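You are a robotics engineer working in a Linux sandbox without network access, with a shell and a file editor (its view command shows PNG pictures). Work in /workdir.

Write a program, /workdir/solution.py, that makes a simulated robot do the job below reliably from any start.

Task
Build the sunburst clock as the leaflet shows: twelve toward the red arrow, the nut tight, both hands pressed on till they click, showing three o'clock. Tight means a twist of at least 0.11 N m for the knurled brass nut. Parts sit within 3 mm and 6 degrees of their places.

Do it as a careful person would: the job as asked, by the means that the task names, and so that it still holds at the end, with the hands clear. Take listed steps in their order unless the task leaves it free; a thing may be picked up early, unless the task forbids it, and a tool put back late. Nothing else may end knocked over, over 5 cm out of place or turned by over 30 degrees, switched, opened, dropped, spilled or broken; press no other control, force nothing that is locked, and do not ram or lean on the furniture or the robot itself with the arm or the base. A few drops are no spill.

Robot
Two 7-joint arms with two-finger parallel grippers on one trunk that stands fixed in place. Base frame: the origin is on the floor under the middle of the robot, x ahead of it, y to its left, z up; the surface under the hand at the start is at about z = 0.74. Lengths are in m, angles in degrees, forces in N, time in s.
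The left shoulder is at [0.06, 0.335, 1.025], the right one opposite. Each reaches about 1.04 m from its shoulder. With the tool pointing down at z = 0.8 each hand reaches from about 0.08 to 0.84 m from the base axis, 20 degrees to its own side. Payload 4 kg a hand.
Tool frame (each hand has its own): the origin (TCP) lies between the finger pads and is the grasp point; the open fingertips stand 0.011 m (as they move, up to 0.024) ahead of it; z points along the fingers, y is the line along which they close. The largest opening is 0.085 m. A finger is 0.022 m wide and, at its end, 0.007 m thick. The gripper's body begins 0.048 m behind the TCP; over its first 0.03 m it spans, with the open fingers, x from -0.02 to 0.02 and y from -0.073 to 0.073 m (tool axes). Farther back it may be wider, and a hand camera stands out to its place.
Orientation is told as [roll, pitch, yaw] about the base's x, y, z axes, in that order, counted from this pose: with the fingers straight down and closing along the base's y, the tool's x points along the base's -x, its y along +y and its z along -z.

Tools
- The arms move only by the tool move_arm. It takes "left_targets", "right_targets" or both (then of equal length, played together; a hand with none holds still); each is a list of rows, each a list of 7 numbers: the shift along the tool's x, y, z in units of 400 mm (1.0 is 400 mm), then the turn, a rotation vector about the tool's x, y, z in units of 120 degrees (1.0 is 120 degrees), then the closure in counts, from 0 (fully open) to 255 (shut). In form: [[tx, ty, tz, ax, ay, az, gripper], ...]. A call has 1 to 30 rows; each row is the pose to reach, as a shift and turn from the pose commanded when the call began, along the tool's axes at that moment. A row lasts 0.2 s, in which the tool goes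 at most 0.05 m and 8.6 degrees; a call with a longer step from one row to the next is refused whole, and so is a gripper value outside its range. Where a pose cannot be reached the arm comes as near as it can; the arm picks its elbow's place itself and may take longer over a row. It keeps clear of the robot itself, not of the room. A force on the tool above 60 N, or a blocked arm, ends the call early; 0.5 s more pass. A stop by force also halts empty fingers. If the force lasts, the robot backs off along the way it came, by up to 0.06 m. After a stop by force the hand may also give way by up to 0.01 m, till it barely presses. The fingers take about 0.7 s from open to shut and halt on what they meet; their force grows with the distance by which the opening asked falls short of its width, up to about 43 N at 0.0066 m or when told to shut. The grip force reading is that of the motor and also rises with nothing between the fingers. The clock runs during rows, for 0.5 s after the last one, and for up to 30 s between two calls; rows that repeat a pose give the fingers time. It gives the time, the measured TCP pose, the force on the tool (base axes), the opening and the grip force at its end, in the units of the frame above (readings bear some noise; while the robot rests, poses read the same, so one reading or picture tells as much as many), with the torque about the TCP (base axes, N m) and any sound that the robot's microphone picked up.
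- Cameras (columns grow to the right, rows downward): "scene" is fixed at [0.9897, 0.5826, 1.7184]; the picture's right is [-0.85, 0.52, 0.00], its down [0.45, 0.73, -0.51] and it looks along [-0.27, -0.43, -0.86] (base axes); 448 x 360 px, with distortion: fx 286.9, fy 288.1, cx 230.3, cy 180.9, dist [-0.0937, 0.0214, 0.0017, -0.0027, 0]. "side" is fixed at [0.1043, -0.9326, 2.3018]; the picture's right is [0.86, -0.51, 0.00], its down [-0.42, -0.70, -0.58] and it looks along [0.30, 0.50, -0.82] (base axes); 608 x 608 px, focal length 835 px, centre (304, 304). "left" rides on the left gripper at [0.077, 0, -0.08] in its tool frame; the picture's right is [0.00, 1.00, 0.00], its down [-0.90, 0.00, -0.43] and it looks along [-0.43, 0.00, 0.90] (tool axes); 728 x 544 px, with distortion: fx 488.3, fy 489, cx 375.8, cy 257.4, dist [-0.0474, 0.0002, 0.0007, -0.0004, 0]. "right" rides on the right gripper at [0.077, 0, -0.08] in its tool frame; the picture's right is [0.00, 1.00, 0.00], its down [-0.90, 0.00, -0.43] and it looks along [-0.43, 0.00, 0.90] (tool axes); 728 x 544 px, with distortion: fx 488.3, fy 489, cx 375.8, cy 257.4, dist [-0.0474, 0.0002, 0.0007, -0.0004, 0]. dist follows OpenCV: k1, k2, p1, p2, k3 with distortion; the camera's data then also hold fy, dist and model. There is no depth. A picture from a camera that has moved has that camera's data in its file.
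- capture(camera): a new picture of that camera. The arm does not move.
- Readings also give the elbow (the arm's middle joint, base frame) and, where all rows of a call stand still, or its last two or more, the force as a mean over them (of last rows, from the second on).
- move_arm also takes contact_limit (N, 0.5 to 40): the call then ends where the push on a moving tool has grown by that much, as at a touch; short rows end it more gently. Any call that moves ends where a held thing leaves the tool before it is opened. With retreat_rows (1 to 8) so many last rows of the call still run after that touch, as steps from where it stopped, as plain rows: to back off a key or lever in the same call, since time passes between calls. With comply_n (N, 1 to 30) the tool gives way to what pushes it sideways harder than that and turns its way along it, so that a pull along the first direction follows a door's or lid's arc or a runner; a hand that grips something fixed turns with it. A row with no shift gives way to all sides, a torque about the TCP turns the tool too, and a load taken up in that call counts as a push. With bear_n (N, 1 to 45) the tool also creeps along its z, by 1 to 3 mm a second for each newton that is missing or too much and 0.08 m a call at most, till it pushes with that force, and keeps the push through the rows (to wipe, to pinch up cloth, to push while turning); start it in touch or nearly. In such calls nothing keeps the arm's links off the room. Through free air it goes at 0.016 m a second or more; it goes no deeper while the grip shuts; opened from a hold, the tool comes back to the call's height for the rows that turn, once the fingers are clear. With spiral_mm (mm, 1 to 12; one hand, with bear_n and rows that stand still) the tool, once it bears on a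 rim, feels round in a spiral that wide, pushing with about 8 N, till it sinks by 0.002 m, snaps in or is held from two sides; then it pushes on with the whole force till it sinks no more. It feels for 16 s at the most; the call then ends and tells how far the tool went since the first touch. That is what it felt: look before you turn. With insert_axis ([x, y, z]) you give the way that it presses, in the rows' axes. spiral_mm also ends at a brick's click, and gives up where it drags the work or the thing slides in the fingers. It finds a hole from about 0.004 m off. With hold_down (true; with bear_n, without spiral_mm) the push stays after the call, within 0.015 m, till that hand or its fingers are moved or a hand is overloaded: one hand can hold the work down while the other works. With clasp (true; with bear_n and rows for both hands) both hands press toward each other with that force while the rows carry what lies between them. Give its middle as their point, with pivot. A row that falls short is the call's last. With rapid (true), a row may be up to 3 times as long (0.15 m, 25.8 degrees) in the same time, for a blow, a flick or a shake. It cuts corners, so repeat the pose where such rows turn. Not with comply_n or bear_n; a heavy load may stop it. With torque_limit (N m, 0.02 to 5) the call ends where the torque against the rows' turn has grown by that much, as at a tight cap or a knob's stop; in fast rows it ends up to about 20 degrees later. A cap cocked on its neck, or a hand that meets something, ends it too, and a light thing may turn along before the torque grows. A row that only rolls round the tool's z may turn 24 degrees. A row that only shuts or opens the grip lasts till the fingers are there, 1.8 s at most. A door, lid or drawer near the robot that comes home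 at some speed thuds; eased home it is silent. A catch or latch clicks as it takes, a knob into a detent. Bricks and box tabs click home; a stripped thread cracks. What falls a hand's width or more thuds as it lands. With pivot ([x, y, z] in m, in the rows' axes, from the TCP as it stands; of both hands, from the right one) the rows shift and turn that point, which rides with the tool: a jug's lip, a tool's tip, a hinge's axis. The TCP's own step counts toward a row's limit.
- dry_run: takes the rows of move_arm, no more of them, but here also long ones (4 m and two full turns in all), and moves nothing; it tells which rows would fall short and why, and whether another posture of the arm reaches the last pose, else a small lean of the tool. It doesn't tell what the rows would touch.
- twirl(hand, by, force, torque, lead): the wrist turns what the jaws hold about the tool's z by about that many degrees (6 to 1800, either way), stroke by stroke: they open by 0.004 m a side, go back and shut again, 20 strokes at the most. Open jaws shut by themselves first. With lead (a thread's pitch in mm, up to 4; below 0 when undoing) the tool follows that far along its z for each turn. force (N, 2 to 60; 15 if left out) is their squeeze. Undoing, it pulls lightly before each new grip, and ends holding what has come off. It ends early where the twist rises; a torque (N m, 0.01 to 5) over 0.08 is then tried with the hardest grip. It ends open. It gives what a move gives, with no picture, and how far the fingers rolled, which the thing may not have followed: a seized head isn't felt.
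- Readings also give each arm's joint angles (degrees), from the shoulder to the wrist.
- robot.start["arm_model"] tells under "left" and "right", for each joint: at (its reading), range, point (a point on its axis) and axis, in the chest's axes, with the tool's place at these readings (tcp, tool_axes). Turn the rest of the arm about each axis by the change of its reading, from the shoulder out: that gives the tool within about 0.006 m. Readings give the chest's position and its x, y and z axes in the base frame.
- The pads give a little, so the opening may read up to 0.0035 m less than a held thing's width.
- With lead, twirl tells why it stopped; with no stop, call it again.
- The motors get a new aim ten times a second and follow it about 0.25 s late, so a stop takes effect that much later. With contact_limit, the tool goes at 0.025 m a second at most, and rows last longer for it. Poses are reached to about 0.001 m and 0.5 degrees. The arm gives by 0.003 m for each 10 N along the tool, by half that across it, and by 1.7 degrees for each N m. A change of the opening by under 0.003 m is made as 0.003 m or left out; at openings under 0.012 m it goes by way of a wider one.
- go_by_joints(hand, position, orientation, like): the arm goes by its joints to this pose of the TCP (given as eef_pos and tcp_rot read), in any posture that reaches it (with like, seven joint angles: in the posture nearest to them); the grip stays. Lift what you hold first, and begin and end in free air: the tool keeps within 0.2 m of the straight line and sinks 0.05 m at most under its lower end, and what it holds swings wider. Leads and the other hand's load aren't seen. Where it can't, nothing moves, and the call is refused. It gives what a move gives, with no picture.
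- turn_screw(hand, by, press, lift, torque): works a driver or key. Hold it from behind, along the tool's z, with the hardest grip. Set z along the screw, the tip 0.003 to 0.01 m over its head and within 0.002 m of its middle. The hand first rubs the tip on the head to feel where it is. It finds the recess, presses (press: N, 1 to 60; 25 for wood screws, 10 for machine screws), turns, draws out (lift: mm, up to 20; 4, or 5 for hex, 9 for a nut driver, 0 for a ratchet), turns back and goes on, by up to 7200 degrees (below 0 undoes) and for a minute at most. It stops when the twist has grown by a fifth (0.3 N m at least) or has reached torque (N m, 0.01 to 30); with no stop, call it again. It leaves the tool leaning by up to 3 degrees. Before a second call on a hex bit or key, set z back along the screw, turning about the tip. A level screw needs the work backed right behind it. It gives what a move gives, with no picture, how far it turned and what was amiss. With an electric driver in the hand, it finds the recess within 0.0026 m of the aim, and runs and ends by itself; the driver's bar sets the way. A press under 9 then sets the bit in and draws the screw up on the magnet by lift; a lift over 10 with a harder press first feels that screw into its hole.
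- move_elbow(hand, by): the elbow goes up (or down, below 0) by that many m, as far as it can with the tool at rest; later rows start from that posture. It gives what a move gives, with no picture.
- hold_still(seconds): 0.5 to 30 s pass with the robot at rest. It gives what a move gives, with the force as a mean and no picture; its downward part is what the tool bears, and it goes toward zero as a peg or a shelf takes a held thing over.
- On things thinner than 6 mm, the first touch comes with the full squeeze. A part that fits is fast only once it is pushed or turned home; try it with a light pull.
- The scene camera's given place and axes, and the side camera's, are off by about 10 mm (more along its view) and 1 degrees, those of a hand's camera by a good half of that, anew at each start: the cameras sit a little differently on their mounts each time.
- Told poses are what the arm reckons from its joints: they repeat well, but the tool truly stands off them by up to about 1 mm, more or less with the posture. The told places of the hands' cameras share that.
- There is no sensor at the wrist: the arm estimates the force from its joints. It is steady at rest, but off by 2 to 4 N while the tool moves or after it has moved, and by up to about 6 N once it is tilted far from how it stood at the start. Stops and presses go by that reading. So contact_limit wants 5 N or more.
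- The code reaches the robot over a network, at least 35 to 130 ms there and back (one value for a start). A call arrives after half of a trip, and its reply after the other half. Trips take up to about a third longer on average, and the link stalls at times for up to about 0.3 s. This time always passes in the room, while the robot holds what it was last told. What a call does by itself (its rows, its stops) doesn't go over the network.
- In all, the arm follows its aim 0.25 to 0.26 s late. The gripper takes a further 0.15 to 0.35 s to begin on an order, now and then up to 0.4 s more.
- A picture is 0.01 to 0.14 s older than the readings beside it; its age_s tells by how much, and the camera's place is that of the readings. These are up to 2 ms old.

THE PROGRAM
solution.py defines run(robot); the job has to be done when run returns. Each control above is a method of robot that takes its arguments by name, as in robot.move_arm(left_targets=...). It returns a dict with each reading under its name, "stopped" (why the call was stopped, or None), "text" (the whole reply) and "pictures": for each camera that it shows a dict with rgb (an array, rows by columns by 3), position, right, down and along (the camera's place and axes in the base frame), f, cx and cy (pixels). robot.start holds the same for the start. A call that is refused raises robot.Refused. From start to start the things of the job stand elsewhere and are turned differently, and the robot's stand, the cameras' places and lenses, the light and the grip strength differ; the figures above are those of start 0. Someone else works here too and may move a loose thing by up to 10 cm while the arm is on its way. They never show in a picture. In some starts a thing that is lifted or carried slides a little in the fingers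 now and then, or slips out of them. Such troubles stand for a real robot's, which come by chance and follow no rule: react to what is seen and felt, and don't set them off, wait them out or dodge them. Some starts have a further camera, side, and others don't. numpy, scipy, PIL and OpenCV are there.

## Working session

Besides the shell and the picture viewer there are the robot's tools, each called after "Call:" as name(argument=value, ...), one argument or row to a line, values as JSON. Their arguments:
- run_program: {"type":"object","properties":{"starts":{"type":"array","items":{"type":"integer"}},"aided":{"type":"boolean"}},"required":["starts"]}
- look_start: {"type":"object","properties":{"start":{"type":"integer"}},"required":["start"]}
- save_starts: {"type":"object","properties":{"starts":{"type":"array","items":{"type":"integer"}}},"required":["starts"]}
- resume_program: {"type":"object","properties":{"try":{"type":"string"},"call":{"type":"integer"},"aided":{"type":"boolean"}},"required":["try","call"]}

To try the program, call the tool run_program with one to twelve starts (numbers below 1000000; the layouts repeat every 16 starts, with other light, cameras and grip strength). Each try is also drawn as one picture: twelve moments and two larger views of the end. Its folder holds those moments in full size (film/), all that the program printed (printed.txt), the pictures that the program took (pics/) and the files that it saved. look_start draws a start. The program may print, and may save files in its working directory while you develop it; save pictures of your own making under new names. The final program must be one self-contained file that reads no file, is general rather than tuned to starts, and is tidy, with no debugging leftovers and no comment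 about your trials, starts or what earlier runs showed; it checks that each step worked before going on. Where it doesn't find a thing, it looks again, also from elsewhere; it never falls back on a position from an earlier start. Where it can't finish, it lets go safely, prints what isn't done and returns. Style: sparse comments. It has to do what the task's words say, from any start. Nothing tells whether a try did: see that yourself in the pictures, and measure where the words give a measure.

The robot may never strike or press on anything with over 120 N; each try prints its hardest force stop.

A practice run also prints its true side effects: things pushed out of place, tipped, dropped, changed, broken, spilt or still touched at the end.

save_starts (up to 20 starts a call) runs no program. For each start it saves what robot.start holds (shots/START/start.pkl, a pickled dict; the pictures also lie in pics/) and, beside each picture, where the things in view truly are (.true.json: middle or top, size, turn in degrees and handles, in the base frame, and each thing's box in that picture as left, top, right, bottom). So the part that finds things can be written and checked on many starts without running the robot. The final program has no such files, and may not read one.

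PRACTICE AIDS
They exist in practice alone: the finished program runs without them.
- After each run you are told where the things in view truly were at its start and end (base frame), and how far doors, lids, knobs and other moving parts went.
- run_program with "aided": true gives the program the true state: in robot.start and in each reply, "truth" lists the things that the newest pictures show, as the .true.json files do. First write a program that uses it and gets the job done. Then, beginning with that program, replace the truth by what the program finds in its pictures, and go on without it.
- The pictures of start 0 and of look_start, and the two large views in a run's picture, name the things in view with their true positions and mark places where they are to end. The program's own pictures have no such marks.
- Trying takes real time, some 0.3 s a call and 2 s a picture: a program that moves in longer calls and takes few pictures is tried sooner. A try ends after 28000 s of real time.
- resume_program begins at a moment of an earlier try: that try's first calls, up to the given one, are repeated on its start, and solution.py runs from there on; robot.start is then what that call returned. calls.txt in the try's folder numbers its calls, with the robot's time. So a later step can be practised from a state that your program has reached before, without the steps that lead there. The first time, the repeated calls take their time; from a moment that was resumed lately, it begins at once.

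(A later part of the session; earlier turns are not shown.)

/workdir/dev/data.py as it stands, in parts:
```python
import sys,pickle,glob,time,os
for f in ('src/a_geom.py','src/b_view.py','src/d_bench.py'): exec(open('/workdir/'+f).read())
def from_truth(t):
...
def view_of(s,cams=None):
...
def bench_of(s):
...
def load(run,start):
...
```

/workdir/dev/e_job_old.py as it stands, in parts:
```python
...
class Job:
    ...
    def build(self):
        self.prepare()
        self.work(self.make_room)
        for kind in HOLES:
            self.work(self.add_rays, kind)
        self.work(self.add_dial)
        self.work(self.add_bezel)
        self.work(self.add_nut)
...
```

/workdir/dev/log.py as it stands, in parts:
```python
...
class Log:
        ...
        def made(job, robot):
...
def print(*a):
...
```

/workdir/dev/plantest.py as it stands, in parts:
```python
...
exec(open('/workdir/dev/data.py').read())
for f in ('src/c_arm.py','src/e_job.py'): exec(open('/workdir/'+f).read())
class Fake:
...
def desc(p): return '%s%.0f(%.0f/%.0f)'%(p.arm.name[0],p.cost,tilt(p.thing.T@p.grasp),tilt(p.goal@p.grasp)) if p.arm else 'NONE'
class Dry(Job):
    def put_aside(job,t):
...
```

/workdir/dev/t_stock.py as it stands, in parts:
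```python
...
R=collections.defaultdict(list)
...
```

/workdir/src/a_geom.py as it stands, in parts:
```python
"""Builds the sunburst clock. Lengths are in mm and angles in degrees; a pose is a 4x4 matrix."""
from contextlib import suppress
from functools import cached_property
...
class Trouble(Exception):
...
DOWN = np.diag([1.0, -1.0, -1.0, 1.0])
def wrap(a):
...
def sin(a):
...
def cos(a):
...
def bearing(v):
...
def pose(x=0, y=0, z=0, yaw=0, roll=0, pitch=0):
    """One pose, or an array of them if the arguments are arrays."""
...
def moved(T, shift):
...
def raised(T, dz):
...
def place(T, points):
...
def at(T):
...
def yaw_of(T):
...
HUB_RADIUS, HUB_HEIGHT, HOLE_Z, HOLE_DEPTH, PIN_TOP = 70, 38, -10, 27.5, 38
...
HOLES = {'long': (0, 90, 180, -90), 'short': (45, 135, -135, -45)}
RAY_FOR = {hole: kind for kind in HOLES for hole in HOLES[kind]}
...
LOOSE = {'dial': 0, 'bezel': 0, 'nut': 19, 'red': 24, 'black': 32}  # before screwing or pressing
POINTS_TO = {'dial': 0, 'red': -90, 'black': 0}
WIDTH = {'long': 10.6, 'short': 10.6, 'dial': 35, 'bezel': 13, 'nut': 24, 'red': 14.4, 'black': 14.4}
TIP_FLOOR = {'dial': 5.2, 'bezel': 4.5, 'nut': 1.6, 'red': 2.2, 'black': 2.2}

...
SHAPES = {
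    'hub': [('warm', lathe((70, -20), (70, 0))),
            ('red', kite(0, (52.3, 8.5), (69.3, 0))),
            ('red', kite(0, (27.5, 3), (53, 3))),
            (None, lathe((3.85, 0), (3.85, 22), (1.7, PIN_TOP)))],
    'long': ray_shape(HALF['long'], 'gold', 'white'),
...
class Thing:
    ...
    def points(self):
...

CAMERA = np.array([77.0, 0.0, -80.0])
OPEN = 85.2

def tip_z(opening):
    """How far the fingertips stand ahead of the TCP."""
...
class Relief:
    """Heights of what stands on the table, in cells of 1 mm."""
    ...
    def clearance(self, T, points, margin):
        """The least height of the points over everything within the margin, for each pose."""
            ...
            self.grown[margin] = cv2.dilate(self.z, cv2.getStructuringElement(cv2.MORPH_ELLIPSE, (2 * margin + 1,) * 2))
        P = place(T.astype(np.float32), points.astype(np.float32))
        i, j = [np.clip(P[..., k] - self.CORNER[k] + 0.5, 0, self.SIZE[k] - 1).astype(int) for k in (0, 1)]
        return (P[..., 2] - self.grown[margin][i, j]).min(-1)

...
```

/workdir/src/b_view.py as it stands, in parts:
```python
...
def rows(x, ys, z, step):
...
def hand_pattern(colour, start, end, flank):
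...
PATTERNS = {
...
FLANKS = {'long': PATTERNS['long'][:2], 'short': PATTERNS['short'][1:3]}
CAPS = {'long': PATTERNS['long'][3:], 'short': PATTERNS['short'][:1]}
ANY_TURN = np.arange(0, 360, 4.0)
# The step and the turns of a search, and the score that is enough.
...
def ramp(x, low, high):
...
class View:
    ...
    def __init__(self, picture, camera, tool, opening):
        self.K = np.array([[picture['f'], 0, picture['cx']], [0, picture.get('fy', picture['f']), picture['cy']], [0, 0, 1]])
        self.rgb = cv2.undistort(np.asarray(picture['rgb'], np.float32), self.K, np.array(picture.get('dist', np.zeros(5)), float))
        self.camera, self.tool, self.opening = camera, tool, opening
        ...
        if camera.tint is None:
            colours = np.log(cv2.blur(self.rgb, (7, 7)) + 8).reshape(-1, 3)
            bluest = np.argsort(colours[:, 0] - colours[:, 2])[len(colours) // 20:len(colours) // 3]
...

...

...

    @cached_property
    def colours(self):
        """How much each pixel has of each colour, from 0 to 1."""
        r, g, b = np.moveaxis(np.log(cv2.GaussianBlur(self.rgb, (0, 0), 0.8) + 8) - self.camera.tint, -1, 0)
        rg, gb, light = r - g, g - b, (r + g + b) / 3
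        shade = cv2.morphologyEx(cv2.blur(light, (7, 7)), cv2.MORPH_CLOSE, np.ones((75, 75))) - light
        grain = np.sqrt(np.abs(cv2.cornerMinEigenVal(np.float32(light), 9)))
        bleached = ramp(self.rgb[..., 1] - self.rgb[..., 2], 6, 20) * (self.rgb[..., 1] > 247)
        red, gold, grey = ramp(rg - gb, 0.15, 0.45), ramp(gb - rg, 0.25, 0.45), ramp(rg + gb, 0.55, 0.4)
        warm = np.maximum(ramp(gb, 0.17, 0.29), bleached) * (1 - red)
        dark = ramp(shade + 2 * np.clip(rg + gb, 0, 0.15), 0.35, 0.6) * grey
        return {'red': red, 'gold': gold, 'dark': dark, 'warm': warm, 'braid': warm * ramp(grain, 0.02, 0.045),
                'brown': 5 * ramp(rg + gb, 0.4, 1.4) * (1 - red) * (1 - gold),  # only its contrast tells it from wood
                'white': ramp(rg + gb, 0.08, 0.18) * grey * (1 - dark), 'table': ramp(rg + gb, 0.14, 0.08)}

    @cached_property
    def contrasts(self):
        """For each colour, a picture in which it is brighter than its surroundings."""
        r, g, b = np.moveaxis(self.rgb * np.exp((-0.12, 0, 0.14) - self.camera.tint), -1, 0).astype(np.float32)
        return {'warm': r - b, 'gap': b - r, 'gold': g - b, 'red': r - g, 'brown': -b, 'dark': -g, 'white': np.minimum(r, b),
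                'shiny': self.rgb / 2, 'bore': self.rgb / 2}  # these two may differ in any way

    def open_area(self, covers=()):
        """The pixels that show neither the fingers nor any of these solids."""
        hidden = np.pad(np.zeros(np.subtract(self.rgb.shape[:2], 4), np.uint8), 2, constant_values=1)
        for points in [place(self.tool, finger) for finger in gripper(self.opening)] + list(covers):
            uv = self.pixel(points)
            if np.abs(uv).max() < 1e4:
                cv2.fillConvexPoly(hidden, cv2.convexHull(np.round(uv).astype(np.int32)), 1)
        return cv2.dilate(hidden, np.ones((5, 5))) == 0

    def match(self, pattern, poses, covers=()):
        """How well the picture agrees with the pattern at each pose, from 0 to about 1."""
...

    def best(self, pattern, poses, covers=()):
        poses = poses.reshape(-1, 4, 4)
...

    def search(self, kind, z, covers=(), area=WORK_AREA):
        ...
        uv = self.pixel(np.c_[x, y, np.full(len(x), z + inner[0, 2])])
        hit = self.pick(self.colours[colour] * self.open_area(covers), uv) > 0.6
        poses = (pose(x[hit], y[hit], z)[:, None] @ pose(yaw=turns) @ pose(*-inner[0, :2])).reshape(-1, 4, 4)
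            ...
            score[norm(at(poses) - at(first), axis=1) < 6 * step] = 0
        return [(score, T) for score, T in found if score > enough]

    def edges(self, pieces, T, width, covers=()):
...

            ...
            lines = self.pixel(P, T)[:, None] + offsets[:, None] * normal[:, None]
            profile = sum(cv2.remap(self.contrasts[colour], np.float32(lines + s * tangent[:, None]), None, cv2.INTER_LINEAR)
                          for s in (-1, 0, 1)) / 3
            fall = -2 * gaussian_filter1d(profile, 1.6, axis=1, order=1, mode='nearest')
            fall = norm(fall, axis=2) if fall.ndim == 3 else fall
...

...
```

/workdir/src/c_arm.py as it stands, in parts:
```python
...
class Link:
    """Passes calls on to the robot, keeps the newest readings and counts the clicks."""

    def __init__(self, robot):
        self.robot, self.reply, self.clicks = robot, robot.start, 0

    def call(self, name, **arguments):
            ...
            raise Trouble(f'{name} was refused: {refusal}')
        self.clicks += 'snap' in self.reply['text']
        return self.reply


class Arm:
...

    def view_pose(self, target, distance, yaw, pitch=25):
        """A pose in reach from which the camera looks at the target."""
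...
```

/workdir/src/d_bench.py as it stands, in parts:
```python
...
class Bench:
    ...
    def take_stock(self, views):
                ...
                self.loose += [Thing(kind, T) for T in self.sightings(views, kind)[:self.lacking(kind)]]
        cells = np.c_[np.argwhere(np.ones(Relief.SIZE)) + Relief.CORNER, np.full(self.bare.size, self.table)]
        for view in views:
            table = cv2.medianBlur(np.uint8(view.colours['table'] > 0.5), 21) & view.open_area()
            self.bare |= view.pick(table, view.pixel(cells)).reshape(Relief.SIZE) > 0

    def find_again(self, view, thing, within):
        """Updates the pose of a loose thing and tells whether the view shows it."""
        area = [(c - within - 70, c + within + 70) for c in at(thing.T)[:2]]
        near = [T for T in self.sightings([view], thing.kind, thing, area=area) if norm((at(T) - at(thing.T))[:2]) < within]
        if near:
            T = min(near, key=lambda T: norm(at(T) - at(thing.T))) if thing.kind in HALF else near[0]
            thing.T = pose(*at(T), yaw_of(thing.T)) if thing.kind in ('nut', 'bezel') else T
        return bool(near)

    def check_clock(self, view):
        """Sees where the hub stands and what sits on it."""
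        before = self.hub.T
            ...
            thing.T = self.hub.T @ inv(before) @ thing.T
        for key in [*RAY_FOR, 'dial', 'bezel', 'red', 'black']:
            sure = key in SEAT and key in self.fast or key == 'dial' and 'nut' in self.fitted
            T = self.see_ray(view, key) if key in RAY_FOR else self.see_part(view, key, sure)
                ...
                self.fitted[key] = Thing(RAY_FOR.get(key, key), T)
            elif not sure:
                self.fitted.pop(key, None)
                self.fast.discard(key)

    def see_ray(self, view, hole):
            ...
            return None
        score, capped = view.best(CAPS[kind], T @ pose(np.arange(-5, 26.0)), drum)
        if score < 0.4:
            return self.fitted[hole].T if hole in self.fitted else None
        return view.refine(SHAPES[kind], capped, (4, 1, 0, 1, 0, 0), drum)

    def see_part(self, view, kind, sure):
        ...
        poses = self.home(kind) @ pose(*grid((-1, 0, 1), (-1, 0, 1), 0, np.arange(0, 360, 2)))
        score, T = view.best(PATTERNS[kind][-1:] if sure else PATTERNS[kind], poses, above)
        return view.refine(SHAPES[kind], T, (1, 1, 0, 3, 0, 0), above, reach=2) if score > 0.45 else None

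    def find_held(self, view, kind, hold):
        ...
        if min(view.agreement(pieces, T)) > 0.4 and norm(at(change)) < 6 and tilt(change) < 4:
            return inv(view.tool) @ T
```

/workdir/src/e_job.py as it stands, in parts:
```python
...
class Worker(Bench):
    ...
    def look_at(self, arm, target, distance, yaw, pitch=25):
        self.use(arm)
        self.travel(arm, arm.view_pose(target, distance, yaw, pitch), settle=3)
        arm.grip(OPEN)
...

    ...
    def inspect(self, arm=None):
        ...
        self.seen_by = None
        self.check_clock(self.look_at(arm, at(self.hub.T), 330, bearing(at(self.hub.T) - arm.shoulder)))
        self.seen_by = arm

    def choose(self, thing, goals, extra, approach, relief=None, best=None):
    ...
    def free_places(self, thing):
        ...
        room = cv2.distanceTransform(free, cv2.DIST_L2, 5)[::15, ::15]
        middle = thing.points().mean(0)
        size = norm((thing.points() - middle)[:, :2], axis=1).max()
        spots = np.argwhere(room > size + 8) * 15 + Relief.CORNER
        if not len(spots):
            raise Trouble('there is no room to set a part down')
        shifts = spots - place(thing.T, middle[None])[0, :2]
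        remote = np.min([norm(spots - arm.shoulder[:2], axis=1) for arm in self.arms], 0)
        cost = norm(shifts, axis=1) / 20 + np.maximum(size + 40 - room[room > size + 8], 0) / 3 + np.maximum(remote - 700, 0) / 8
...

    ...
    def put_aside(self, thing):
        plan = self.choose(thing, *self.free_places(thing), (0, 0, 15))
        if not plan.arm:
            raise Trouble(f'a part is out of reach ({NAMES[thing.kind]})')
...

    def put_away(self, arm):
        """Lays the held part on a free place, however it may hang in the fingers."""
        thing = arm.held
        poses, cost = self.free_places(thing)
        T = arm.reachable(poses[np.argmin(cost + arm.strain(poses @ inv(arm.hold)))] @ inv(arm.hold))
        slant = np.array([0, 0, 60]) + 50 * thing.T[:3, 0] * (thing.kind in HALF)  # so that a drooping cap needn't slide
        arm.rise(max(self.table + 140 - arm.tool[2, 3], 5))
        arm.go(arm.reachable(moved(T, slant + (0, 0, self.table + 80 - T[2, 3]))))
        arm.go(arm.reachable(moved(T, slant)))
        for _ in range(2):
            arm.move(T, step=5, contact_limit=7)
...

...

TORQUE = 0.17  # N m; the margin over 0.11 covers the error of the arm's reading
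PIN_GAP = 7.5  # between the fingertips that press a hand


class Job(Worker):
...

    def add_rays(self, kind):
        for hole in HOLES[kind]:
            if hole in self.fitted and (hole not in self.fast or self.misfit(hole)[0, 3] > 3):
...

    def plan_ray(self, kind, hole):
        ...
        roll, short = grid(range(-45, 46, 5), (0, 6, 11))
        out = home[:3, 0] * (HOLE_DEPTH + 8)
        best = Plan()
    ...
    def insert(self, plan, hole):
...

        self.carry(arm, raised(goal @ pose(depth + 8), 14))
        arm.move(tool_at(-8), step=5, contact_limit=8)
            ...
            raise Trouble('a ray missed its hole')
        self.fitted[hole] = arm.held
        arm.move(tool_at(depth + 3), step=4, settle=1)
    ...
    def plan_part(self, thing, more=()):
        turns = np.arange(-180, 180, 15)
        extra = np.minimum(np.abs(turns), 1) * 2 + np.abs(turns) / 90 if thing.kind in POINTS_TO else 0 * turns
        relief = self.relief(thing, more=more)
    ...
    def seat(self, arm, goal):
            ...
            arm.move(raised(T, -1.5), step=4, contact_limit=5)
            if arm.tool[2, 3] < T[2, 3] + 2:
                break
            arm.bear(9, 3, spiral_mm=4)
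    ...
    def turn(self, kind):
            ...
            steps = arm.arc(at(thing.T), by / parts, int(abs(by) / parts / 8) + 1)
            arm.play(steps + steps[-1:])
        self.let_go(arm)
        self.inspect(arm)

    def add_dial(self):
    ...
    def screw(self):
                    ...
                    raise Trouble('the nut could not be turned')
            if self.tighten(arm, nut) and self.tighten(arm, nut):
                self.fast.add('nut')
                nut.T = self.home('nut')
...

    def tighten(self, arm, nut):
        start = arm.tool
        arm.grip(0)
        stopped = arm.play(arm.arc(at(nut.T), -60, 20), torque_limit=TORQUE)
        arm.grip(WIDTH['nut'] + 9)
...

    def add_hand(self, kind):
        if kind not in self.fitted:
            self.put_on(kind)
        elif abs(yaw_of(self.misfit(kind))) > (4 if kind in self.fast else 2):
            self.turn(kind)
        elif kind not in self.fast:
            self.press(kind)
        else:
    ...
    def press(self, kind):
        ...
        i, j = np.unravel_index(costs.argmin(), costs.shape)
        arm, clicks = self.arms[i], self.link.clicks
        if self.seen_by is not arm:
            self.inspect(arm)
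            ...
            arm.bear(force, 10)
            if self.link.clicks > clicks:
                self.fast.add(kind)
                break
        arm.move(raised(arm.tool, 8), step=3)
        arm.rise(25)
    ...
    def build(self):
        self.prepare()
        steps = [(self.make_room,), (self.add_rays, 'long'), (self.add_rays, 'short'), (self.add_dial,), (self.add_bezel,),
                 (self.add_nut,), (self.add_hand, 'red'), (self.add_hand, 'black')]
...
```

View /workdir/v/a.png

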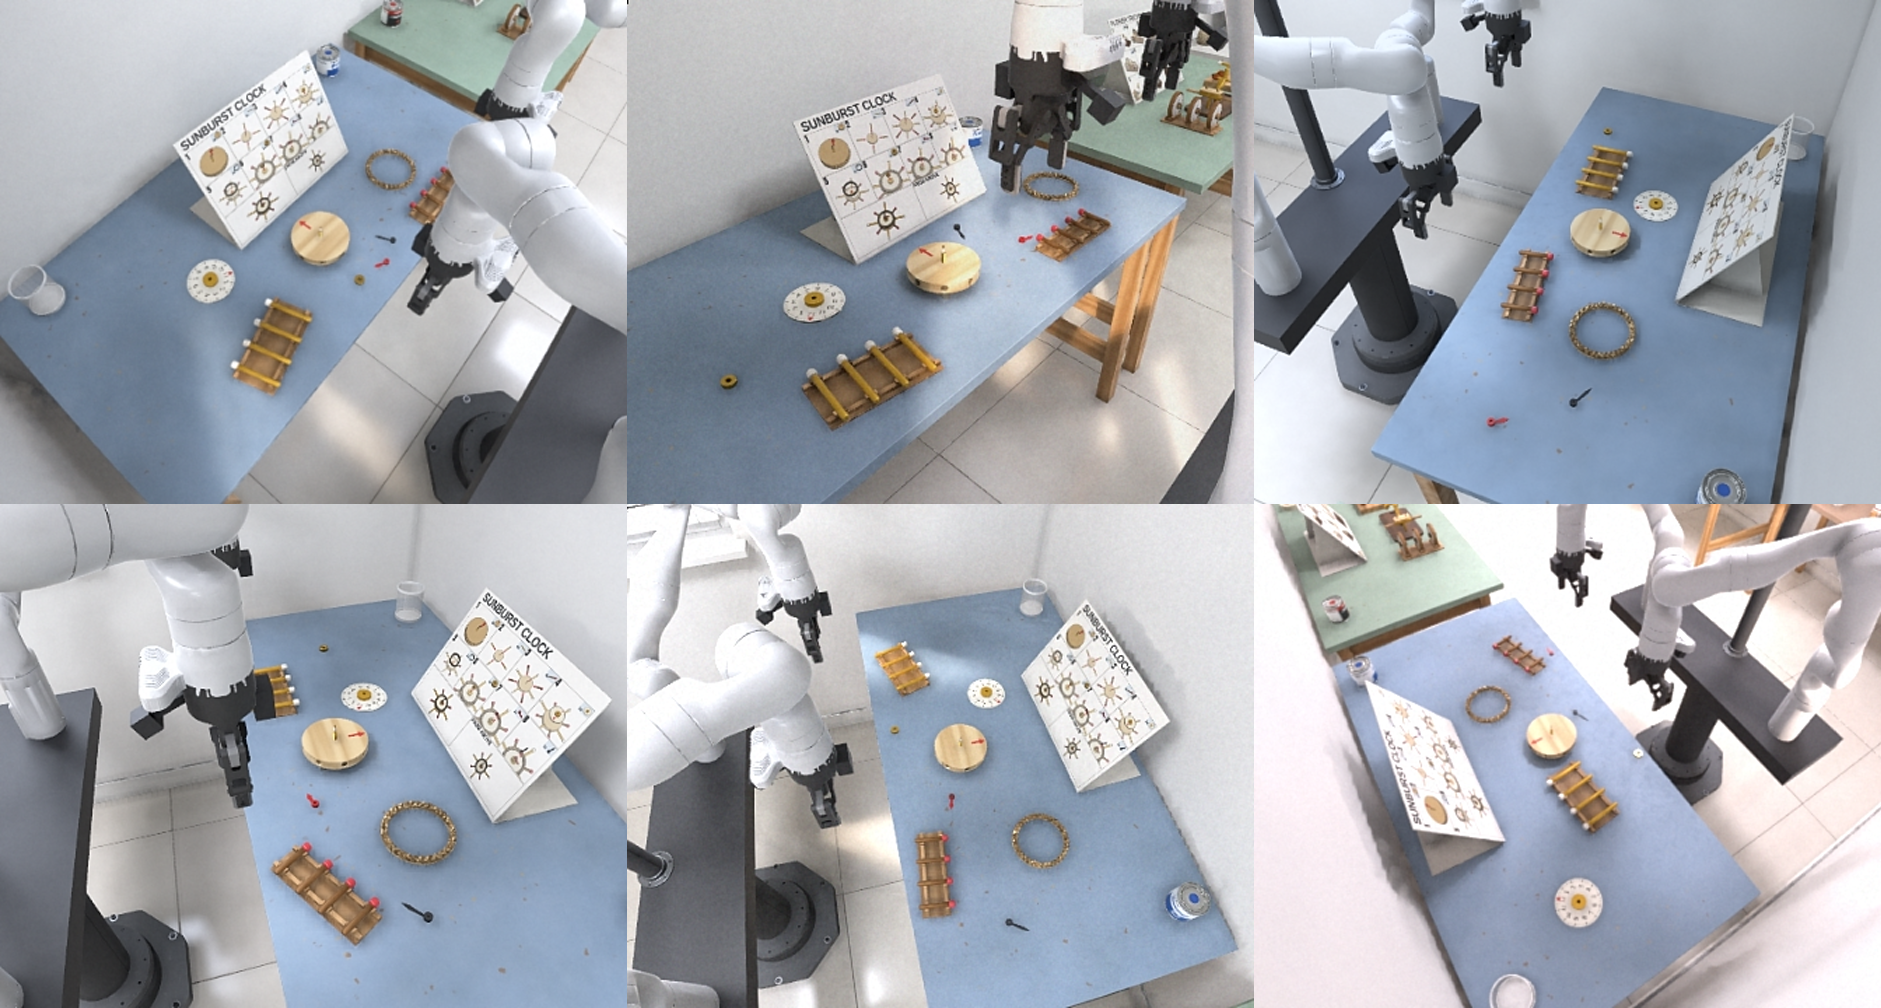

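```bash
cd /workdir; cp -r src tmp/src_025; cat > tmp/ed1.py <<'E'
import re
def sub(f,a,b,n=1):
    s=open(f).read(); assert s.count(a)>=1,(f,a); assert n==0 or s.count(a)==n,(f,a,s.count(a)); open(f,'w').write(s.replace(a,b))
A,B,C,D,J=['/workdir/src/'+x for x in('a_geom.py','b_view.py','c_arm.py','d_bench.py','e_job.py')]
E
cat > tmp/e1.py <<'E'
exec(open('/workdir/tmp/ed1.py').read())
sub(A,'''from contextlib import suppress''','''import re
from contextlib import suppress''')
sub(A,'''        P = place(T.astype(np.float32), points.astype(np.float32))
''','''        if T.ndim > 2 and len(T) > 200:
            return np.concatenate([self.clearance(some, points, margin) for some in np.array_split(T, len(T) // 100)])
        P = place(T.astype(np.float32), points.astype(np.float32))
''')
# views
sub(B,'''        self.rgb = cv2.undistort(np.asarray(picture['rgb'], np.float32), self.K,''','''        self.rgb = cv2.undistort(np.array(picture['rgb'], np.uint8), self.K,''')
sub(B,'''np.log(cv2.blur(self.rgb, (7, 7)) + 8)''','''np.log(cv2.blur(np.float32(self.rgb), (7, 7)) + 8)''')
s=open(B).read()
i=s.index('    @cached_property\n    def colours'); j=s.index('    def open_area')
s=s[:i]+'''    @cached_property
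    def layers(self):
        rgb = np.float32(self.rgb)
        r, g, b = np.moveaxis(np.log(cv2.GaussianBlur(rgb, (0, 0), 0.8) + 8) - self.camera.tint, -1, 0)
        rg, gb, light = r - g, g - b, (r + g + b) / 3
        shade = cv2.morphologyEx(cv2.blur(light, (7, 7)), cv2.MORPH_CLOSE, np.ones((75, 75))) - light
        grain = np.sqrt(np.abs(cv2.cornerMinEigenVal(light, 9)))
        bleached = ramp(rgb[..., 1] - rgb[..., 2], 6, 20) * (rgb[..., 1] > 247)
        red, gold, grey = ramp(rg - gb, 0.15, 0.45), ramp(gb - rg, 0.25, 0.45), ramp(rg + gb, 0.55, 0.4)
        warm = np.maximum(ramp(gb, 0.17, 0.29), bleached) * (1 - red)
        dark = ramp(shade + 2 * np.clip(rg + gb, 0, 0.15), 0.35, 0.6) * grey
        layers = {'red': red, 'gold': gold, 'dark': dark, 'warm': warm, 'braid': warm * ramp(grain, 0.02, 0.045),
                  'brown': 5 * ramp(rg + gb, 0.4, 1.4) * (1 - red) * (1 - gold),  # only its contrast tells it from wood
                  'ink': 2 * ramp(shade, 0.3, 1.3) * grey,                        # darker than a shadow on the dial
                  'white': ramp(rg + gb, 0.08, 0.18) * grey * (1 - dark), 'table': ramp(rg + gb, 0.14, 0.08)}
        return {colour: np.uint8(50 * layer) for colour, layer in layers.items()}

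    def share(self, colour):
        """How much each pixel has of a colour; 1 is plenty."""
        return self.layers[colour] / np.float32(50)

    def contrast(self, colour, uv):
        """Values at these pixels that are higher for the colour than for its surroundings."""
        rgb = np.float32(cv2.remap(self.rgb, np.float32(uv), None, cv2.INTER_LINEAR))
        r, g, b = np.moveaxis(rgb * np.exp((-0.12, 0, 0.14) - self.camera.tint), -1, 0)
        return {'warm': r - b, 'gap': b - r, 'gold': g - b, 'red': r - g, 'brown': -b, 'dark': -g, 'white': np.minimum(r, b),
                'shiny': rgb / 2, 'bore': rgb / 2}[colour]  # these two may differ in any way

'''+s[j:]
i=s.index('    def match('); j=s.index('    def best(')
s=s[:i]+'''    def match(self, pattern, poses, covers=(), turns=np.eye(4)[None]):
        """How well the picture agrees with the pattern at each pose and each turn of it, from 0 to about 1."""
        seen = self.open_area(covers)
        score = np.ones(len(poses) * len(turns), np.float32)
        for colour, *sets in pattern:
            image = np.dstack([self.share(colour) * seen, seen])
            left = np.flatnonzero(score > 0.1)
            for chosen in np.array_split(left, len(left) // 5000 + 1):
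                T = poses[chosen // len(turns)] @ turns[chosen % len(turns)]
                inner, outer = [self.pick(image, self.pixel(points, T)).mean(1) + (0, 1e-6) for points in sets]
                contrast = inner[:, 0] / inner[:, 1] - outer[:, 0] / outer[:, 1]
                score[chosen] *= np.interp(contrast, (0, 1, 3), (0, 1, 1.1)) * ramp(np.minimum(inner, outer)[:, 1], 0.1, 0.6)
        return score * (score > 0.1)

'''+s[j:]
i=s.index("        hit = self.pick(self.colours"); j=s.index("        return [(score, T) for score, T in found if")
s=s[:i]+'''        hit = self.pick(self.share(colour) * self.open_area(covers), uv) > 0.6
        spots, turns = pose(x[hit], y[hit], z), pose(yaw=turns) @ pose(*-inner[0, :2])
        score = self.match(PATTERNS[kind], spots, covers, turns).reshape(len(spots), len(turns))
        found = []
        while len(found) < 6 and score.size and score.max() > enough / 2:
            i, j = np.unravel_index(score.argmax(), score.shape)
            first = spots[i] @ turns[j]
            T = self.refine(SHAPES[kind], first, FLAT, covers)
            found.append((max(score[i, j], *self.match(PATTERNS[kind], T[None], covers)), T))
            i, j = np.nonzero(score)
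            score[i, j] *= norm(at(spots)[i] + at(turns)[j] - at(first), axis=1) > 6 * step
'''+s[j:]
open(B,'w').write(s)
sub(B,'''            profile = sum(cv2.remap(self.contrasts[colour], np.float32(lines + s * tangent[:, None]), None, cv2.INTER_LINEAR)
                          for s in (-1, 0, 1)) / 3
''','''            profile = sum(self.contrast(colour, lines + s * tangent[:, None]) for s in (-1, 0, 1)) / 3
''')
sub(B,'''CAPS = {'long': PATTERNS['long'][3:], 'short': PATTERNS['short'][:1]}
''','''ENDS = {'long': [('gold', rows((38, 42), (-2, 2), 0, 1), rows((45, 49), (-2, 2), 0, 1))], 'short': PATTERNS['short'][:1]}
MOUNTED = {**PATTERNS, 'black': hand_pattern('ink', 20, 42, 7)}
''')
# bench
sub(D,'''        cells = np.c_[np.argwhere(np.ones(Relief.SIZE)) + Relief.CORNER, np.full(self.bare.size, self.table)]
        for view in views:
            table = cv2.medianBlur(np.uint8(view.colours['table'] > 0.5), 21) & view.open_area()
            self.bare |= view.pick(table, view.pixel(cells)).reshape(Relief.SIZE) > 0
''','''        for view in views:
            self.note_bare(view)

    def note_bare(self, view):
        table = cv2.medianBlur(np.uint8(view.share('table') > 0.5), 21) & view.open_area()
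        H = view.K @ (inv(view.T) @ pose(*Relief.CORNER, self.table))[:3, [1, 0, 3]]
        self.bare |= cv2.warpPerspective(table, H, Relief.SIZE[::-1], flags=cv2.WARP_INVERSE_MAP | cv2.INTER_NEAREST) > 0

    def bare_length(self, lane):
        """How far the bare table reaches along the x of a pose."""
        strip = np.array([rows((0, 200), (y,), 0, 1) for y in range(-8, 9, 4)])
        i, j = np.round(place(lane, strip)[..., :2] - Relief.CORNER).astype(int).T
        return max(np.flatnonzero(self.bare[i, j].mean(1) > 0.7), default=0)
''')
sub(D,'''        """Sees where the hub stands and what sits on it."""''','''        """Sees where the hub stands and what sits on it, and tells which of the fitted parts the view lacks."""''')
sub(D,'''        for key in [*RAY_FOR, 'dial', 'bezel', 'red', 'black']:
''','''        missing = set()
        for key in [*RAY_FOR, 'dial', 'bezel', 'red', 'black']:
''')
sub(D,'''            elif not sure:
                self.fitted.pop(key, None)
                self.fast.discard(key)
''','''            elif key in self.fitted and not sure:
                missing.add(key)
        return missing
''')
sub(D,'''view.best(CAPS[kind], T''','''view.best(ENDS[kind], T''')
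sub(D,'''        return view.refine(SHAPES[kind], capped, (4, 1, 0, 1, 0, 0), drum)''','''        return view.refine([piece for piece in SHAPES[kind] if piece[0] != 'white'], capped, (2, 1, 0, 1, 0, 0), drum)''')
sub(D,'''view.best(PATTERNS[kind][-1:] if sure else PATTERNS[kind], poses, above)''','''view.best(MOUNTED[kind][-1:] if sure else MOUNTED[kind], poses, above)''')
sub(D,'''            return inv(view.tool) @ T
''','''            slide = at(inv(view.tool) @ T) - at(hold)  # the pads fix the rest better than the picture does
            return moved(hold, slide * (1, 0, 0)) @ pose(yaw=yaw_of(change) * (kind in POINTS_TO))
''')
# arms
sub(C,'''keeps the newest readings and counts the clicks."""''','''keeps the newest readings and listens for a part that snaps on or pops off."""''')
sub(C,'''self.robot, self.reply, self.clicks = robot, robot.start, 0''','''self.robot, self.reply, self.sounds = robot, robot.start, []''')
sub(C,'''        self.clicks += 'snap' in self.reply['text']
''','''        self.sounds += re.findall(r'heard:.*(snap|pop)', self.reply['text'])
''')
s=open(C).read(); i=s.index('    def view_pose')
s=s[:i]+'''    def aim(self, point, target, yaw, pitch=0):
        """A pose in reach that brings a point of the tool's frame to the target."""
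        T = pose(yaw=yaw, pitch=-pitch) @ DOWN
        for _ in range(6):
            T = self.reachable(moved(T, target - place(T, point[None])[0]), 15)
        return T
'''
open(C,'w').write(s)
sub(A,'''CAMERA = np.array([77.0, 0.0, -80.0])
''','''CAMERA, SIGHT = np.array([77.0, 0.0, -80.0]), np.array([-sin(25), 0, cos(25)])
''')
sub(J,'''arm.view_pose(target, distance, yaw, pitch)''','''arm.aim(CAMERA + distance * SIGHT, target, yaw, pitch)''')
sub(J,'''        self.check_clock(self.look_at(arm, at(self.hub.T), 330, bearing(at(self.hub.T) - arm.shoulder)))
        self.seen_by = arm
''','''        outward = bearing(at(self.hub.T) - arm.shoulder)
        missing = self.check_clock(self.look_at(arm, at(self.hub.T), 330, outward))
        if missing:
            missing &= self.check_clock(self.look_at(arm, at(self.hub.T), 330, outward + 40 * arm.side))
        for key in missing:
            del self.fitted[key]
        self.fast -= missing
        self.seen_by = arm
''')
sub(J,'''        middle = thing.points().mean(0)
        size = norm((thing.points() - middle)[:, :2], axis=1).max()
''','''        size = norm(thing.points()[:, :2], axis=1).max()
''')
sub(J,'''        shifts = spots - place(thing.T, middle[None])[0, :2]
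''','''        shifts = spots - at(thing.T)[:2]
''')
sub(J,'''        plan = self.choose(thing, *self.free_places(thing), (0, 0, 15))
''','''        poses, cost = self.free_places(thing)
        if thing.kind in HANDS:  # pointing the right way, a hand is easier to put on
            turn = wrap(yaw_of(self.home(thing.kind)) - yaw_of(thing.T))
            poses = np.concatenate([poses @ pose(yaw=share * turn) for share in (1, 0.5, 0)])
            cost = np.r_[cost, cost + 10, cost + 20]
        plan = self.choose(thing, poses, cost, (0, 0, 15))
''')
sub(A,'''POINTS_TO = {'dial': 0, 'red': -90, 'black': 0}
''','''POINTS_TO = {'dial': 0, 'red': -90, 'black': 0}
HANDS = 'red', 'black'
''')
sub(J,'''    def put_away(self, arm):''','''    def shove(self, arm, lane, start, end, height):
        """Runs the shut fingertips along the x of a pose, at that height over the table."""
        way = [(start, 0, 90), (start, 0, height), (end, 0, height), (start, 0, height + 15), (start, 0, 90)]
        over, low, pushed, *back = [arm.aim(np.array([0, 0, tip_z(0)]), point, yaw_of(lane))
                                    for point in place(lane, np.subtract(way, (0, 0, lane[2, 3] - self.table)))]
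        self.travel(arm, over)
        arm.grip(0)
        for T in (low, pushed):
            arm.move(T, step=5, contact_limit=12)
        for T in back:
            arm.go(T, step=15)

    def put_away(self, arm):''')
sub(J,'''TORQUE = 0.17  # N m; the margin over 0.11 covers the error of the arm's reading
PIN_GAP = 7.5  # between the fingertips that press a hand
''','''TORQUE = 0.15  # N m; the margin over 0.11 covers the error of the arm's reading
PIN_GAP = 7.5  # between the fingertips that press a hand
STANDOFF = 6   # of a ray from its hole, as it comes down
LANE = 179     # from the shaft to the leaflet's foot, for a long ray to get by
''')
sub(J,'''    def add_rays(self, kind):
''','''    def clear_lane(self):
        """Where the leaflet stands in the far ray's way, it is eased back a little and the hub yields the rest."""
        lane = max((self.hub.T @ pose(yaw=hole) for hole in HOLES['long']), key=lambda T: T[0, 0])
        arm = min(self.arms, key=lambda arm: norm(at(lane) - arm.shoulder))

        def measure():
            self.note_bare(self.look_at(arm, at(lane @ pose(110, 0, -HUB_HEIGHT)), 300, yaw_of(lane)))
            return self.bare_length(lane)

        if self.bare_length(lane) < LANE and 100 < (gap := measure()) < LANE:
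            self.shove(arm, lane, max(gap - 15, 98), min(gap + 42, LANE) + 3, 12)
            if gap + 20 < (gap := measure()) < LANE - 2:
                self.shove(arm, lane, 100, 84 - (LANE - gap), 24)
            self.inspect(arm)

    def add_rays(self, kind):
''')
sub(J,'''(HOLE_DEPTH + 8)''','''(HOLE_DEPTH + STANDOFF)''')
s=open(J).read(); i=s.index('        self.carry(arm, raised(goal @ pose(depth + 8), 14))'); j=s.index('        self.fitted[hole] = arm.held')
s=s[:i]+'''        def push(deep):
            arm.move(tool_at(deep), step=3, settle=2)
            return arm.read('contact_force') @ goal[:3, 0]

        self.carry(arm, raised(goal @ pose(depth + STANDOFF), 14))
        arm.move(tool_at(-STANDOFF), step=5, contact_limit=8)
        if norm(at(arm.tool) - at(tool_at(-STANDOFF))) > 3:
            raise Trouble('a ray met something in front of its hole')
        free = push(-1)
        if all(push(deep) - free > 3.5 for deep in (7, 13)):
            arm.move(tool_at(-STANDOFF), step=5)
            raise Trouble('a ray missed its hole')
'''+s[j:]
open(J,'w').write(s)
sub(J,'''        turns = np.arange(-180, 180, 15)
''','''        turns = np.zeros(1) if thing.kind in HANDS else np.arange(-180, 180, 15)  # a hand may snap fast at once
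''')
sub(J,'''            if self.tighten(arm, nut) and self.tighten(arm, nut):
''','''            self.tighten(arm, nut, TORQUE + 0.1)  # a weak grip slips before this
            if self.tighten(arm, nut, TORQUE) and self.tighten(arm, nut, TORQUE):
''')
sub(J,'''    def tighten(self, arm, nut):''','''    def tighten(self, arm, nut, torque):''')
sub(J,'''arm.arc(at(nut.T), -60, 20), torque_limit=TORQUE)''','''arm.arc(at(nut.T), -45, 15), torque_limit=torque)''')
sub(J,'''    def add_hand(self, kind):
        if kind not in self.fitted:
            self.put_on(kind)
        elif abs(yaw_of(self.misfit(kind))) > (4 if kind in self.fast else 2):
''','''    def listen(self, kind):
        while self.link.sounds:
            (self.fast.add if self.link.sounds.pop(0) == 'snap' else self.fast.discard)(kind)

    def add_hand(self, kind):
        self.listen(kind)
        if kind not in self.fitted:
            self.fast.discard(kind)
            self.put_on(kind)
        elif kind == 'red' and 'black' in self.fitted:
            return True
        elif abs(yaw_of(self.misfit(kind))) > (5 if kind in self.fast else 2.5):
''')
sub(J,'''        arm, clicks = self.arms[i], self.link.clicks
''','''        arm = self.arms[i]
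''')
sub(J,'''            if self.link.clicks > clicks:
                self.fast.add(kind)
                break
''','''            self.listen(kind)
            if kind in self.fast:
                break
''')
sub(J,'''        steps = [(self.make_room,), (self.add_rays, 'long'),''','''        self.work(self.make_room)
        with suppress(Trouble):
            self.clear_lane()
        self.free_hands()
        steps = [(self.add_rays, 'long'),''')
E
python3 tmp/e1.py && tail -40 src/e_job.py | head -20; cat dev/t_stock.py dev/t_clock.py dev/plantest.py
```

```text
                    raise
                print('Trying again:', trouble)
        raise Trouble('a step made no headway')

    def build(self):
        self.prepare()
        self.work(self.make_room)
        with suppress(Trouble):
            self.clear_lane()
        self.free_hands()
        steps = [(self.add_rays, 'long'), (self.add_rays, 'short'), (self.add_dial,), (self.add_bezel,),
                 (self.add_nut,), (self.add_hand, 'red'), (self.add_hand, 'black')]
        for step in steps * 2:  # the second round mends what the first has disturbed
            self.work(*step)

    def undone(self):
        faults = []
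        for key in [*RAY_FOR, *SEAT]:
            name = NAMES[RAY_FOR.get(key, key)]
            if key not in self.fitted:
exec(open('/workdir/dev/data.py').read())
R=collections.defaultdict(list)
for r in (map(int,sys.argv[1:]) if sys.argv[1:] else sorted(RUNS)):
    S=shots(r); cams=cams_of(r,S)
    groups=[i for i in range(len(S)-3) if all(s['tag']=='survey' for s in S[i:i+4]) and (i==0 or S[i-1]['tag']!='survey')][:2]
    for i in groups:
        truth=[]
        for s in S[i:i+4]:
            for t in things_of(s):
                if not any(o.kind==t.kind and norm(at(o.T)-at(t.T))<5 for o in truth): truth.append(t)
        b=bench_of(S[i]) if i else Bench()
        b.hub=[t for t in truth if t.kind=='hub'][0]
        t0=time.time(); b.take_stock([view_of(s,cams) for s in S[i:i+4]]); msg=[]
        for t in b.loose:
            c=[o for o in truth if o.kind==t.kind]; o=min(c,key=lambda o:norm(at(o.T)-at(t.T))) if c else None
            if o is None or norm(at(o.T)-at(t.T))>8: msg.append(('wrong',t.kind,at(t.T).round(),o and at(o.T).round()))
            else: R[t.kind].append([*err(t.kind,t.T,o.T),r,i])
        msg+=[('lacking',k,[at(o.T).round() for o in truth if o.kind==k and k not in HALF]) for k in KIT if b.lacking(k)]
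        print(r,i,'%.0fs'%(time.time()-t0),*msg,end='; ')
print(); table(R)
exec(open('/workdir/dev/data.py').read())
R=collections.defaultdict(list); n=0; t0=time.time(); rng=np.random.default_rng(1)
for r in (map(int,sys.argv[1:]) if sys.argv[1:] else sorted(RUNS)):
    S=shots(r); cams=cams_of(r,S)
    for i,s in enumerate(S):
        if s['tag']!='inspect' or not s['world'] or s['opening']<80: continue
        b=bench_of(s); th=things_of(s); hub=[t for t in th if t.kind=='hub']
        if not hub: continue
        hub=hub[0]; D=b.hub.T@pose(*rng.normal(0,2,2),0,rng.normal(0,1))@inv(b.hub.T)
        for t in [b.hub,*b.fitted.values()]: t.T=D@t.T
        state='bezel' if 'bezel' in b.fitted else 'dial' if 'dial' in b.fitted else 'bare'
        try: b.check_clock(view_of(s,cams)); n+=1
        except Trouble as e: print(r,i,e); continue
        he=err('hub',b.hub.T,hub.T); R['hub/'+state].append([*he,r,i])
        on=[t for t in th if t.kind in KIT and 'rest' not in t.kind and t.T[2,3]>760 and norm((at(t.T)-at(hub.T))[:2])<(125 if t.kind in HALF else 6)]
        for key,t in b.fitted.items():
            c=[o for o in on if o.kind==t.kind and norm(at(o.T)-at(t.T))<9]
            if not c: print(r,i,'ghost',key); continue
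            on.remove(c[0]); e=err(t.kind,t.T,c[0].T); e[:2]-=he[:2]
            if t.kind in HALF: e[:2]=e[:2]@t.T[:2,:2]
            R[t.kind].append([*e,r,i])
        for o in on: print(r,i,'missed',o.kind,at(o.T).round())
table(R); print((time.time()-t0)/n)
import sys,pickle,json,glob,time
exec(open('/workdir/dev/data.py').read())
for f in ('src/c_arm.py','src/e_job.py'): exec(open('/workdir/'+f).read())
class Fake:
    def __init__(s,i): s.start=pickle.load(open(f'/workdir/shots/{i}/start.pkl','rb'))
def layout(i):
    things=[]
    for f in glob.glob(f'/workdir/shots/{i}/pics/*.true.json'):
        t=json.load(open(f)); t=t if isinstance(t,list) else t['things']
        for x in map(from_truth,t):
            if x and not any(o.kind==x.kind and norm(at(o.T)-at(x.T))<5 for o in things): things.append(x)
    return things
def desc(p): return '%s%.0f(%.0f/%.0f)'%(p.arm.name[0],p.cost,tilt(p.thing.T@p.grasp),tilt(p.goal@p.grasp)) if p.arm else 'NONE'
class Dry(Job):
    def put_aside(job,t):
        p=job.choose(t,*job.free_places(t),(0,0,15))
        if not p.arm: raise Trouble('aside '+t.kind)
        job.out.append('aside %s %.0f '%(t.kind,norm(at(p.goal)-at(t.T)))+desc(p)); t.T=p.goal
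    def insert(job,p,h):
        job.out.append('%d:'%h+desc(p)+('s' if (inv(job.home(h))@p.goal)[0,3]>1 else '')+('b' if (p.grasp[0,0]<0) else '')+('n' if p.opening<22 else ''))
        job.loose.remove(p.thing); job.fitted[h]=Thing(p.thing.kind,job.hub.T@hanging(h)); job.fast.add(h)
    def inspect(job,arm=None): pass
    def take(job,p): job.p=p; job.loose.remove(p.thing)
    def seat(job,arm,goal):
        p=job.p; kind=p.thing.kind
        job.out.append(kind+':'+desc(p)+('%+.0f'%wrap(yaw_of(p.goal)-yaw_of(job.home(kind))) if kind in POINTS_TO else ''))
        job.fast.add(kind); job.fitted[kind]=Thing(kind,job.home(kind))
    def prepare(job): pass
    def work(job,step,*a):
        for _ in range(20):
            if step(*a): return
        raise Trouble('loop')
def dry(i):
    job=Dry(Fake(i)); th=layout(i); job.out=[]
    hubs=[t for t in th if t.kind=='hub']
    job.hub=hubs[0] if hubs else Thing('hub',pose(*{11:(745,150),14:(695,50)}[i],778))
    job.loose=[t for t in th if t.kind!='hub']
    job.bare[(175 if job.hub.T[0,3]<720 else 225):620, 250:1350] = True
    return job
if __name__=='__main__':
  for i in map(int,sys.argv[1:]):
    job=dry(i); t0=time.time()
    try: job.build()
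    except Trouble as t: job.out.append('TROUBLE '+str(t))
    print(i,at(job.hub.T)[:2],' '.join(job.out),'%.0fs'%(time.time()-t0),flush=True)
```

```bash
cd /workdir; cat > tmp/e2.py <<'E'
exec(open('/workdir/tmp/ed1.py').read())
sub(J,'''    def listen(self, kind):
        while self.link.sounds:
            (self.fast.add if self.link.sounds.pop(0) == 'snap' else self.fast.discard)(kind)

    def add_hand(self, kind):
        self.listen(kind)
        if kind not in self.fitted:
            self.fast.discard(kind)
''','''    def clicked(self, kind):
        """Tells whether a hand is fast, going by the last sound that it made."""
        if self.link.sound and kind in HANDS:
            (self.fast.add if self.link.sound == 'snap' else self.fast.discard)(kind)
        self.link.sound = None
        return kind in self.fast

    def add_hand(self, kind):
        if kind not in self.fitted:
''')
sub(J,'''            self.listen(kind)
            if kind in self.fast:
''','''            if self.clicked(kind):
''')
sub(J,'''            if arm.tool[2, 3] < T[2, 3] + 2:
''','''            if self.clicked(kind) or arm.tool[2, 3] < T[2, 3] + 2:
''')
sub(J,'''            arm.play(steps + steps[-1:])
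        self.let_go(arm)
''','''            arm.play(steps + steps[-1:])
        self.let_go(arm)
        self.clicked(kind)
''')
sub(J,'''        elif kind not in self.fast:
            self.press(kind)''','''        elif not self.clicked(kind):
            self.press(kind)''')
sub(C,'''self.robot, self.reply, self.sounds = robot, robot.start, []''','''self.robot, self.reply, self.sound = robot, robot.start, None''')
sub(C,'''        self.sounds += re.findall(r'heard:.*(snap|pop)', self.reply['text'])
''','''        if heard := re.search(r'heard:.*(snap|pop)', self.reply['text']):
            self.sound = heard[1]
''')
sub('/workdir/dev/plantest.py','''        p=job.choose(t,*job.free_places(t),(0,0,15))
        if not p.arm: raise Trouble('aside '+t.kind)
        job.out.append('aside %s %.0f '%(t.kind,norm(at(p.goal)-at(t.T)))+desc(p)); t.T=p.goal
''','''        try: Job.put_aside(job,t)
        except StopIteration: pass
        p=job.p; job.out.append('aside %s %.0f/%.0f '%(t.kind,norm(at(p.goal)-at(t.T)),wrap(yaw_of(p.goal)-yaw_of(t.T)))+desc(p)); t.T=p.goal; job.loose.append(t)
    def carry(job,*a): raise StopIteration
    def clear_lane(job): pass
    def free_hands(job): pass
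''')
sub('/workdir/dev/plantest.py','14:(695,50)','14:(695,-50)')
E
python3 tmp/e2.py; cat > dev/t_025.py <<'E'
exec(open('/workdir/dev/data.py').read())
import resource
for st in map(int,sys.argv[2:]):
    S,cams=load(sys.argv[1],st); R=collections.defaultdict(list); miss=[]
    for i,s in enumerate(S):
        if s['tag']!='inspect': continue
        b=bench_of(s); v=view_of(s,cams)
        m=b.check_clock(v)
        if m: miss.append((i,m))
        if i>len(S)*0.55:
          for h in RAY_FOR:
            if h in b.fitted and h not in m: R[h].append(b.misfit(h)[0,3])
        for k in HANDS:
            if k in b.fitted and k not in m: R[k].append(yaw_of(b.misfit(k)))
    print(st,*['%s:%.1f..%.1f'%(h,min(R[h]),max(R[h])) for h in R],miss,flush=True)
E
(python3 dev/t_025.py 025 100 101 103 104 105 111 112 114 129 > tmp/o1.txt 2>&1 &) ; /usr/bin/time -f '%M KB' python3 dev/t_stock.py 2>&1 | tail -20; cat tmp/o1.txt
```

```text
bash: line 199: /usr/bin/time: No such file or directory
```

```bash
cd /workdir; echo "import resource; print('peak MB',resource.getrusage(resource.RUSAGE_SELF).ru_maxrss//1024)" >> dev/t_stock.py; python3 dev/t_stock.py 2>&1 | tail -20; cat tmp/o1.txt
```

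```text
0 0 10s; 1 0 10s; 1 67 5s; 2 0 9s; 2 66 4s; 3 0 9s; 3 61 6s; 4 0 11s; 5 0 11s; 5 18 11s; 6 0 11s; 6 64 5s; 7 0 10s; 7 55 8s; 9 0 8s; 9 70 2s; 10 0 9s; 10 64 4s; 11 0 9s; 11 49 7s ('lacking', 'bezel', [array([918., -68., 740.])]); 12 0 8s; 14 0 8s; 14 64 5s; 15 0 8s; 15 55 6s; 
long rest  n 25 mean [-0.67 -0.22  0.   -0.1 ] sd [1.81 1.14 0.   0.89] xy90/max [3.85 5.15] at [1 0] yawmax 2.6 [14  0]
short rest n 25 mean [-0.02 -0.23  0.    0.02] sd [1.09 1.69 0.   0.36] xy90/max [3.33 6.6 ] at [ 1 67] yawmax 0.8 [9 0]
dial       n 15 mean [-0.2  -0.03  0.   -0.  ] sd [1.22 0.79 0.   0.51] xy90/max [2.27 2.56] at [1 0] yawmax 0.8 [2 0]
bezel      n 15 mean [-0.48  0.02  0.    0.  ] sd [0.55 0.68 0.   0.  ] xy90/max [1.26 1.51] at [15  0] yawmax 0.0 [0 0]
long       n 60 mean [-0.64 -0.1  -0.    0.06] sd [0.96 1.14 0.   0.49] xy90/max [2.58 3.72] at [1 0] yawmax 1.1 [1 0]
short      n 60 mean [-1.55 -0.25  0.   -0.05] sd [0.73 0.76 0.   0.36] xy90/max [2.77 3.09] at [2 0] yawmax 0.8 [9 0]
nut        n 19 mean [-0.42 -0.11  0.    0.  ] sd [0.91 1.06 0.   0.  ] xy90/max [1.85 3.19] at [1 0] yawmax 0.0 [0 0]
red        n 19 mean [-0.37 -0.39  0.   -0.07] sd [1.17 0.91 0.   0.52] xy90/max [2.55 2.78] at [9 0] yawmax 1.1 [10  0]
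black      n 24 mean [-0.34  0.1   0.   -0.09] sd [0.79 0.69 0.   0.35] xy90/max [1.63 2.82] at [12  0] yawmax 1.0 [12  0]
peak MB 196
100 0:-2.5..-2.0 90:-4.5..-3.6 180:-2.8..-2.1 -90:-1.8..-1.0 45:-2.2..-1.5 135:-0.9..-0.2 -135:-1.5..-1.0 -45:-1.4..-1.1 red:-0.2..0.4 black:0.0..0.3 []
101 0:-2.3..-1.5 90:-4.7..-3.7 180:-3.4..-2.6 -90:-0.7..0.4 45:-1.8..-1.3 135:-1.4..-0.1 -135:-1.4..-0.8 -45:-1.7..-0.5 red:-0.3..0.3 black:-2.4..-1.2 []
103 0:-4.0..-2.2 90:-4.0..-1.5 180:-2.6..-0.7 -90:-3.9..-0.0 45:-1.7..-0.6 135:-0.9..1.7 -135:-2.0..-1.2 -45:-4.2..-1.6 red:-0.9..3.6 black:1.4..122.3 []
104 0:-2.8..-0.9 90:-5.0..-2.7 180:-4.0..-2.5 -90:-2.5..-0.3 45:-2.4..-0.7 -135:-1.8..-1.0 -45:-2.6..0.5 135:-1.8..2.9 red:1.2..2.2 black:0.0..1.4 []
105 0:-1.9..-1.3 90:-4.1..-3.6 180:-3.4..-2.9 -90:-1.4..0.9 45:-1.9..-1.4 135:-2.1..-1.7 -135:-1.5..-1.2 -45:-1.1..-0.5 red:-1.3..-1.0 black:-0.1..0.1 []
111 0:-2.4..-1.3 90:-4.5..-3.7 180:-3.4..-2.3 -90:-1.6..-1.2 45:-1.5..-1.2 -135:-1.9..-1.4 -45:-1.6..0.1 135:-1.9..-0.9 red:-0.2..2.6 black:0.9..2.1 []
112 0:-2.5..-1.1 90:-4.2..-2.9 180:-3.1..-2.1 -90:-2.7..-1.2 45:-1.7..-0.3 -135:-2.1..-1.0 -45:-1.9..-1.0 135:-1.1..-0.4 red:1.1..1.7 black:0.5..1.8 []
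114 0:-2.8..-2.5 90:-5.7..-5.3 180:-3.2..-2.8 -90:-0.8..1.7 45:-2.8..-2.5 135:-2.1..-1.8 -135:-0.5..-0.0 -45:-0.9..-0.5 red:-1.7..-1.4 black:-46.1..4.4 []
129 0:-2.1..-1.5 180:-2.7..-2.2 -90:-1.9..5.1 []
```

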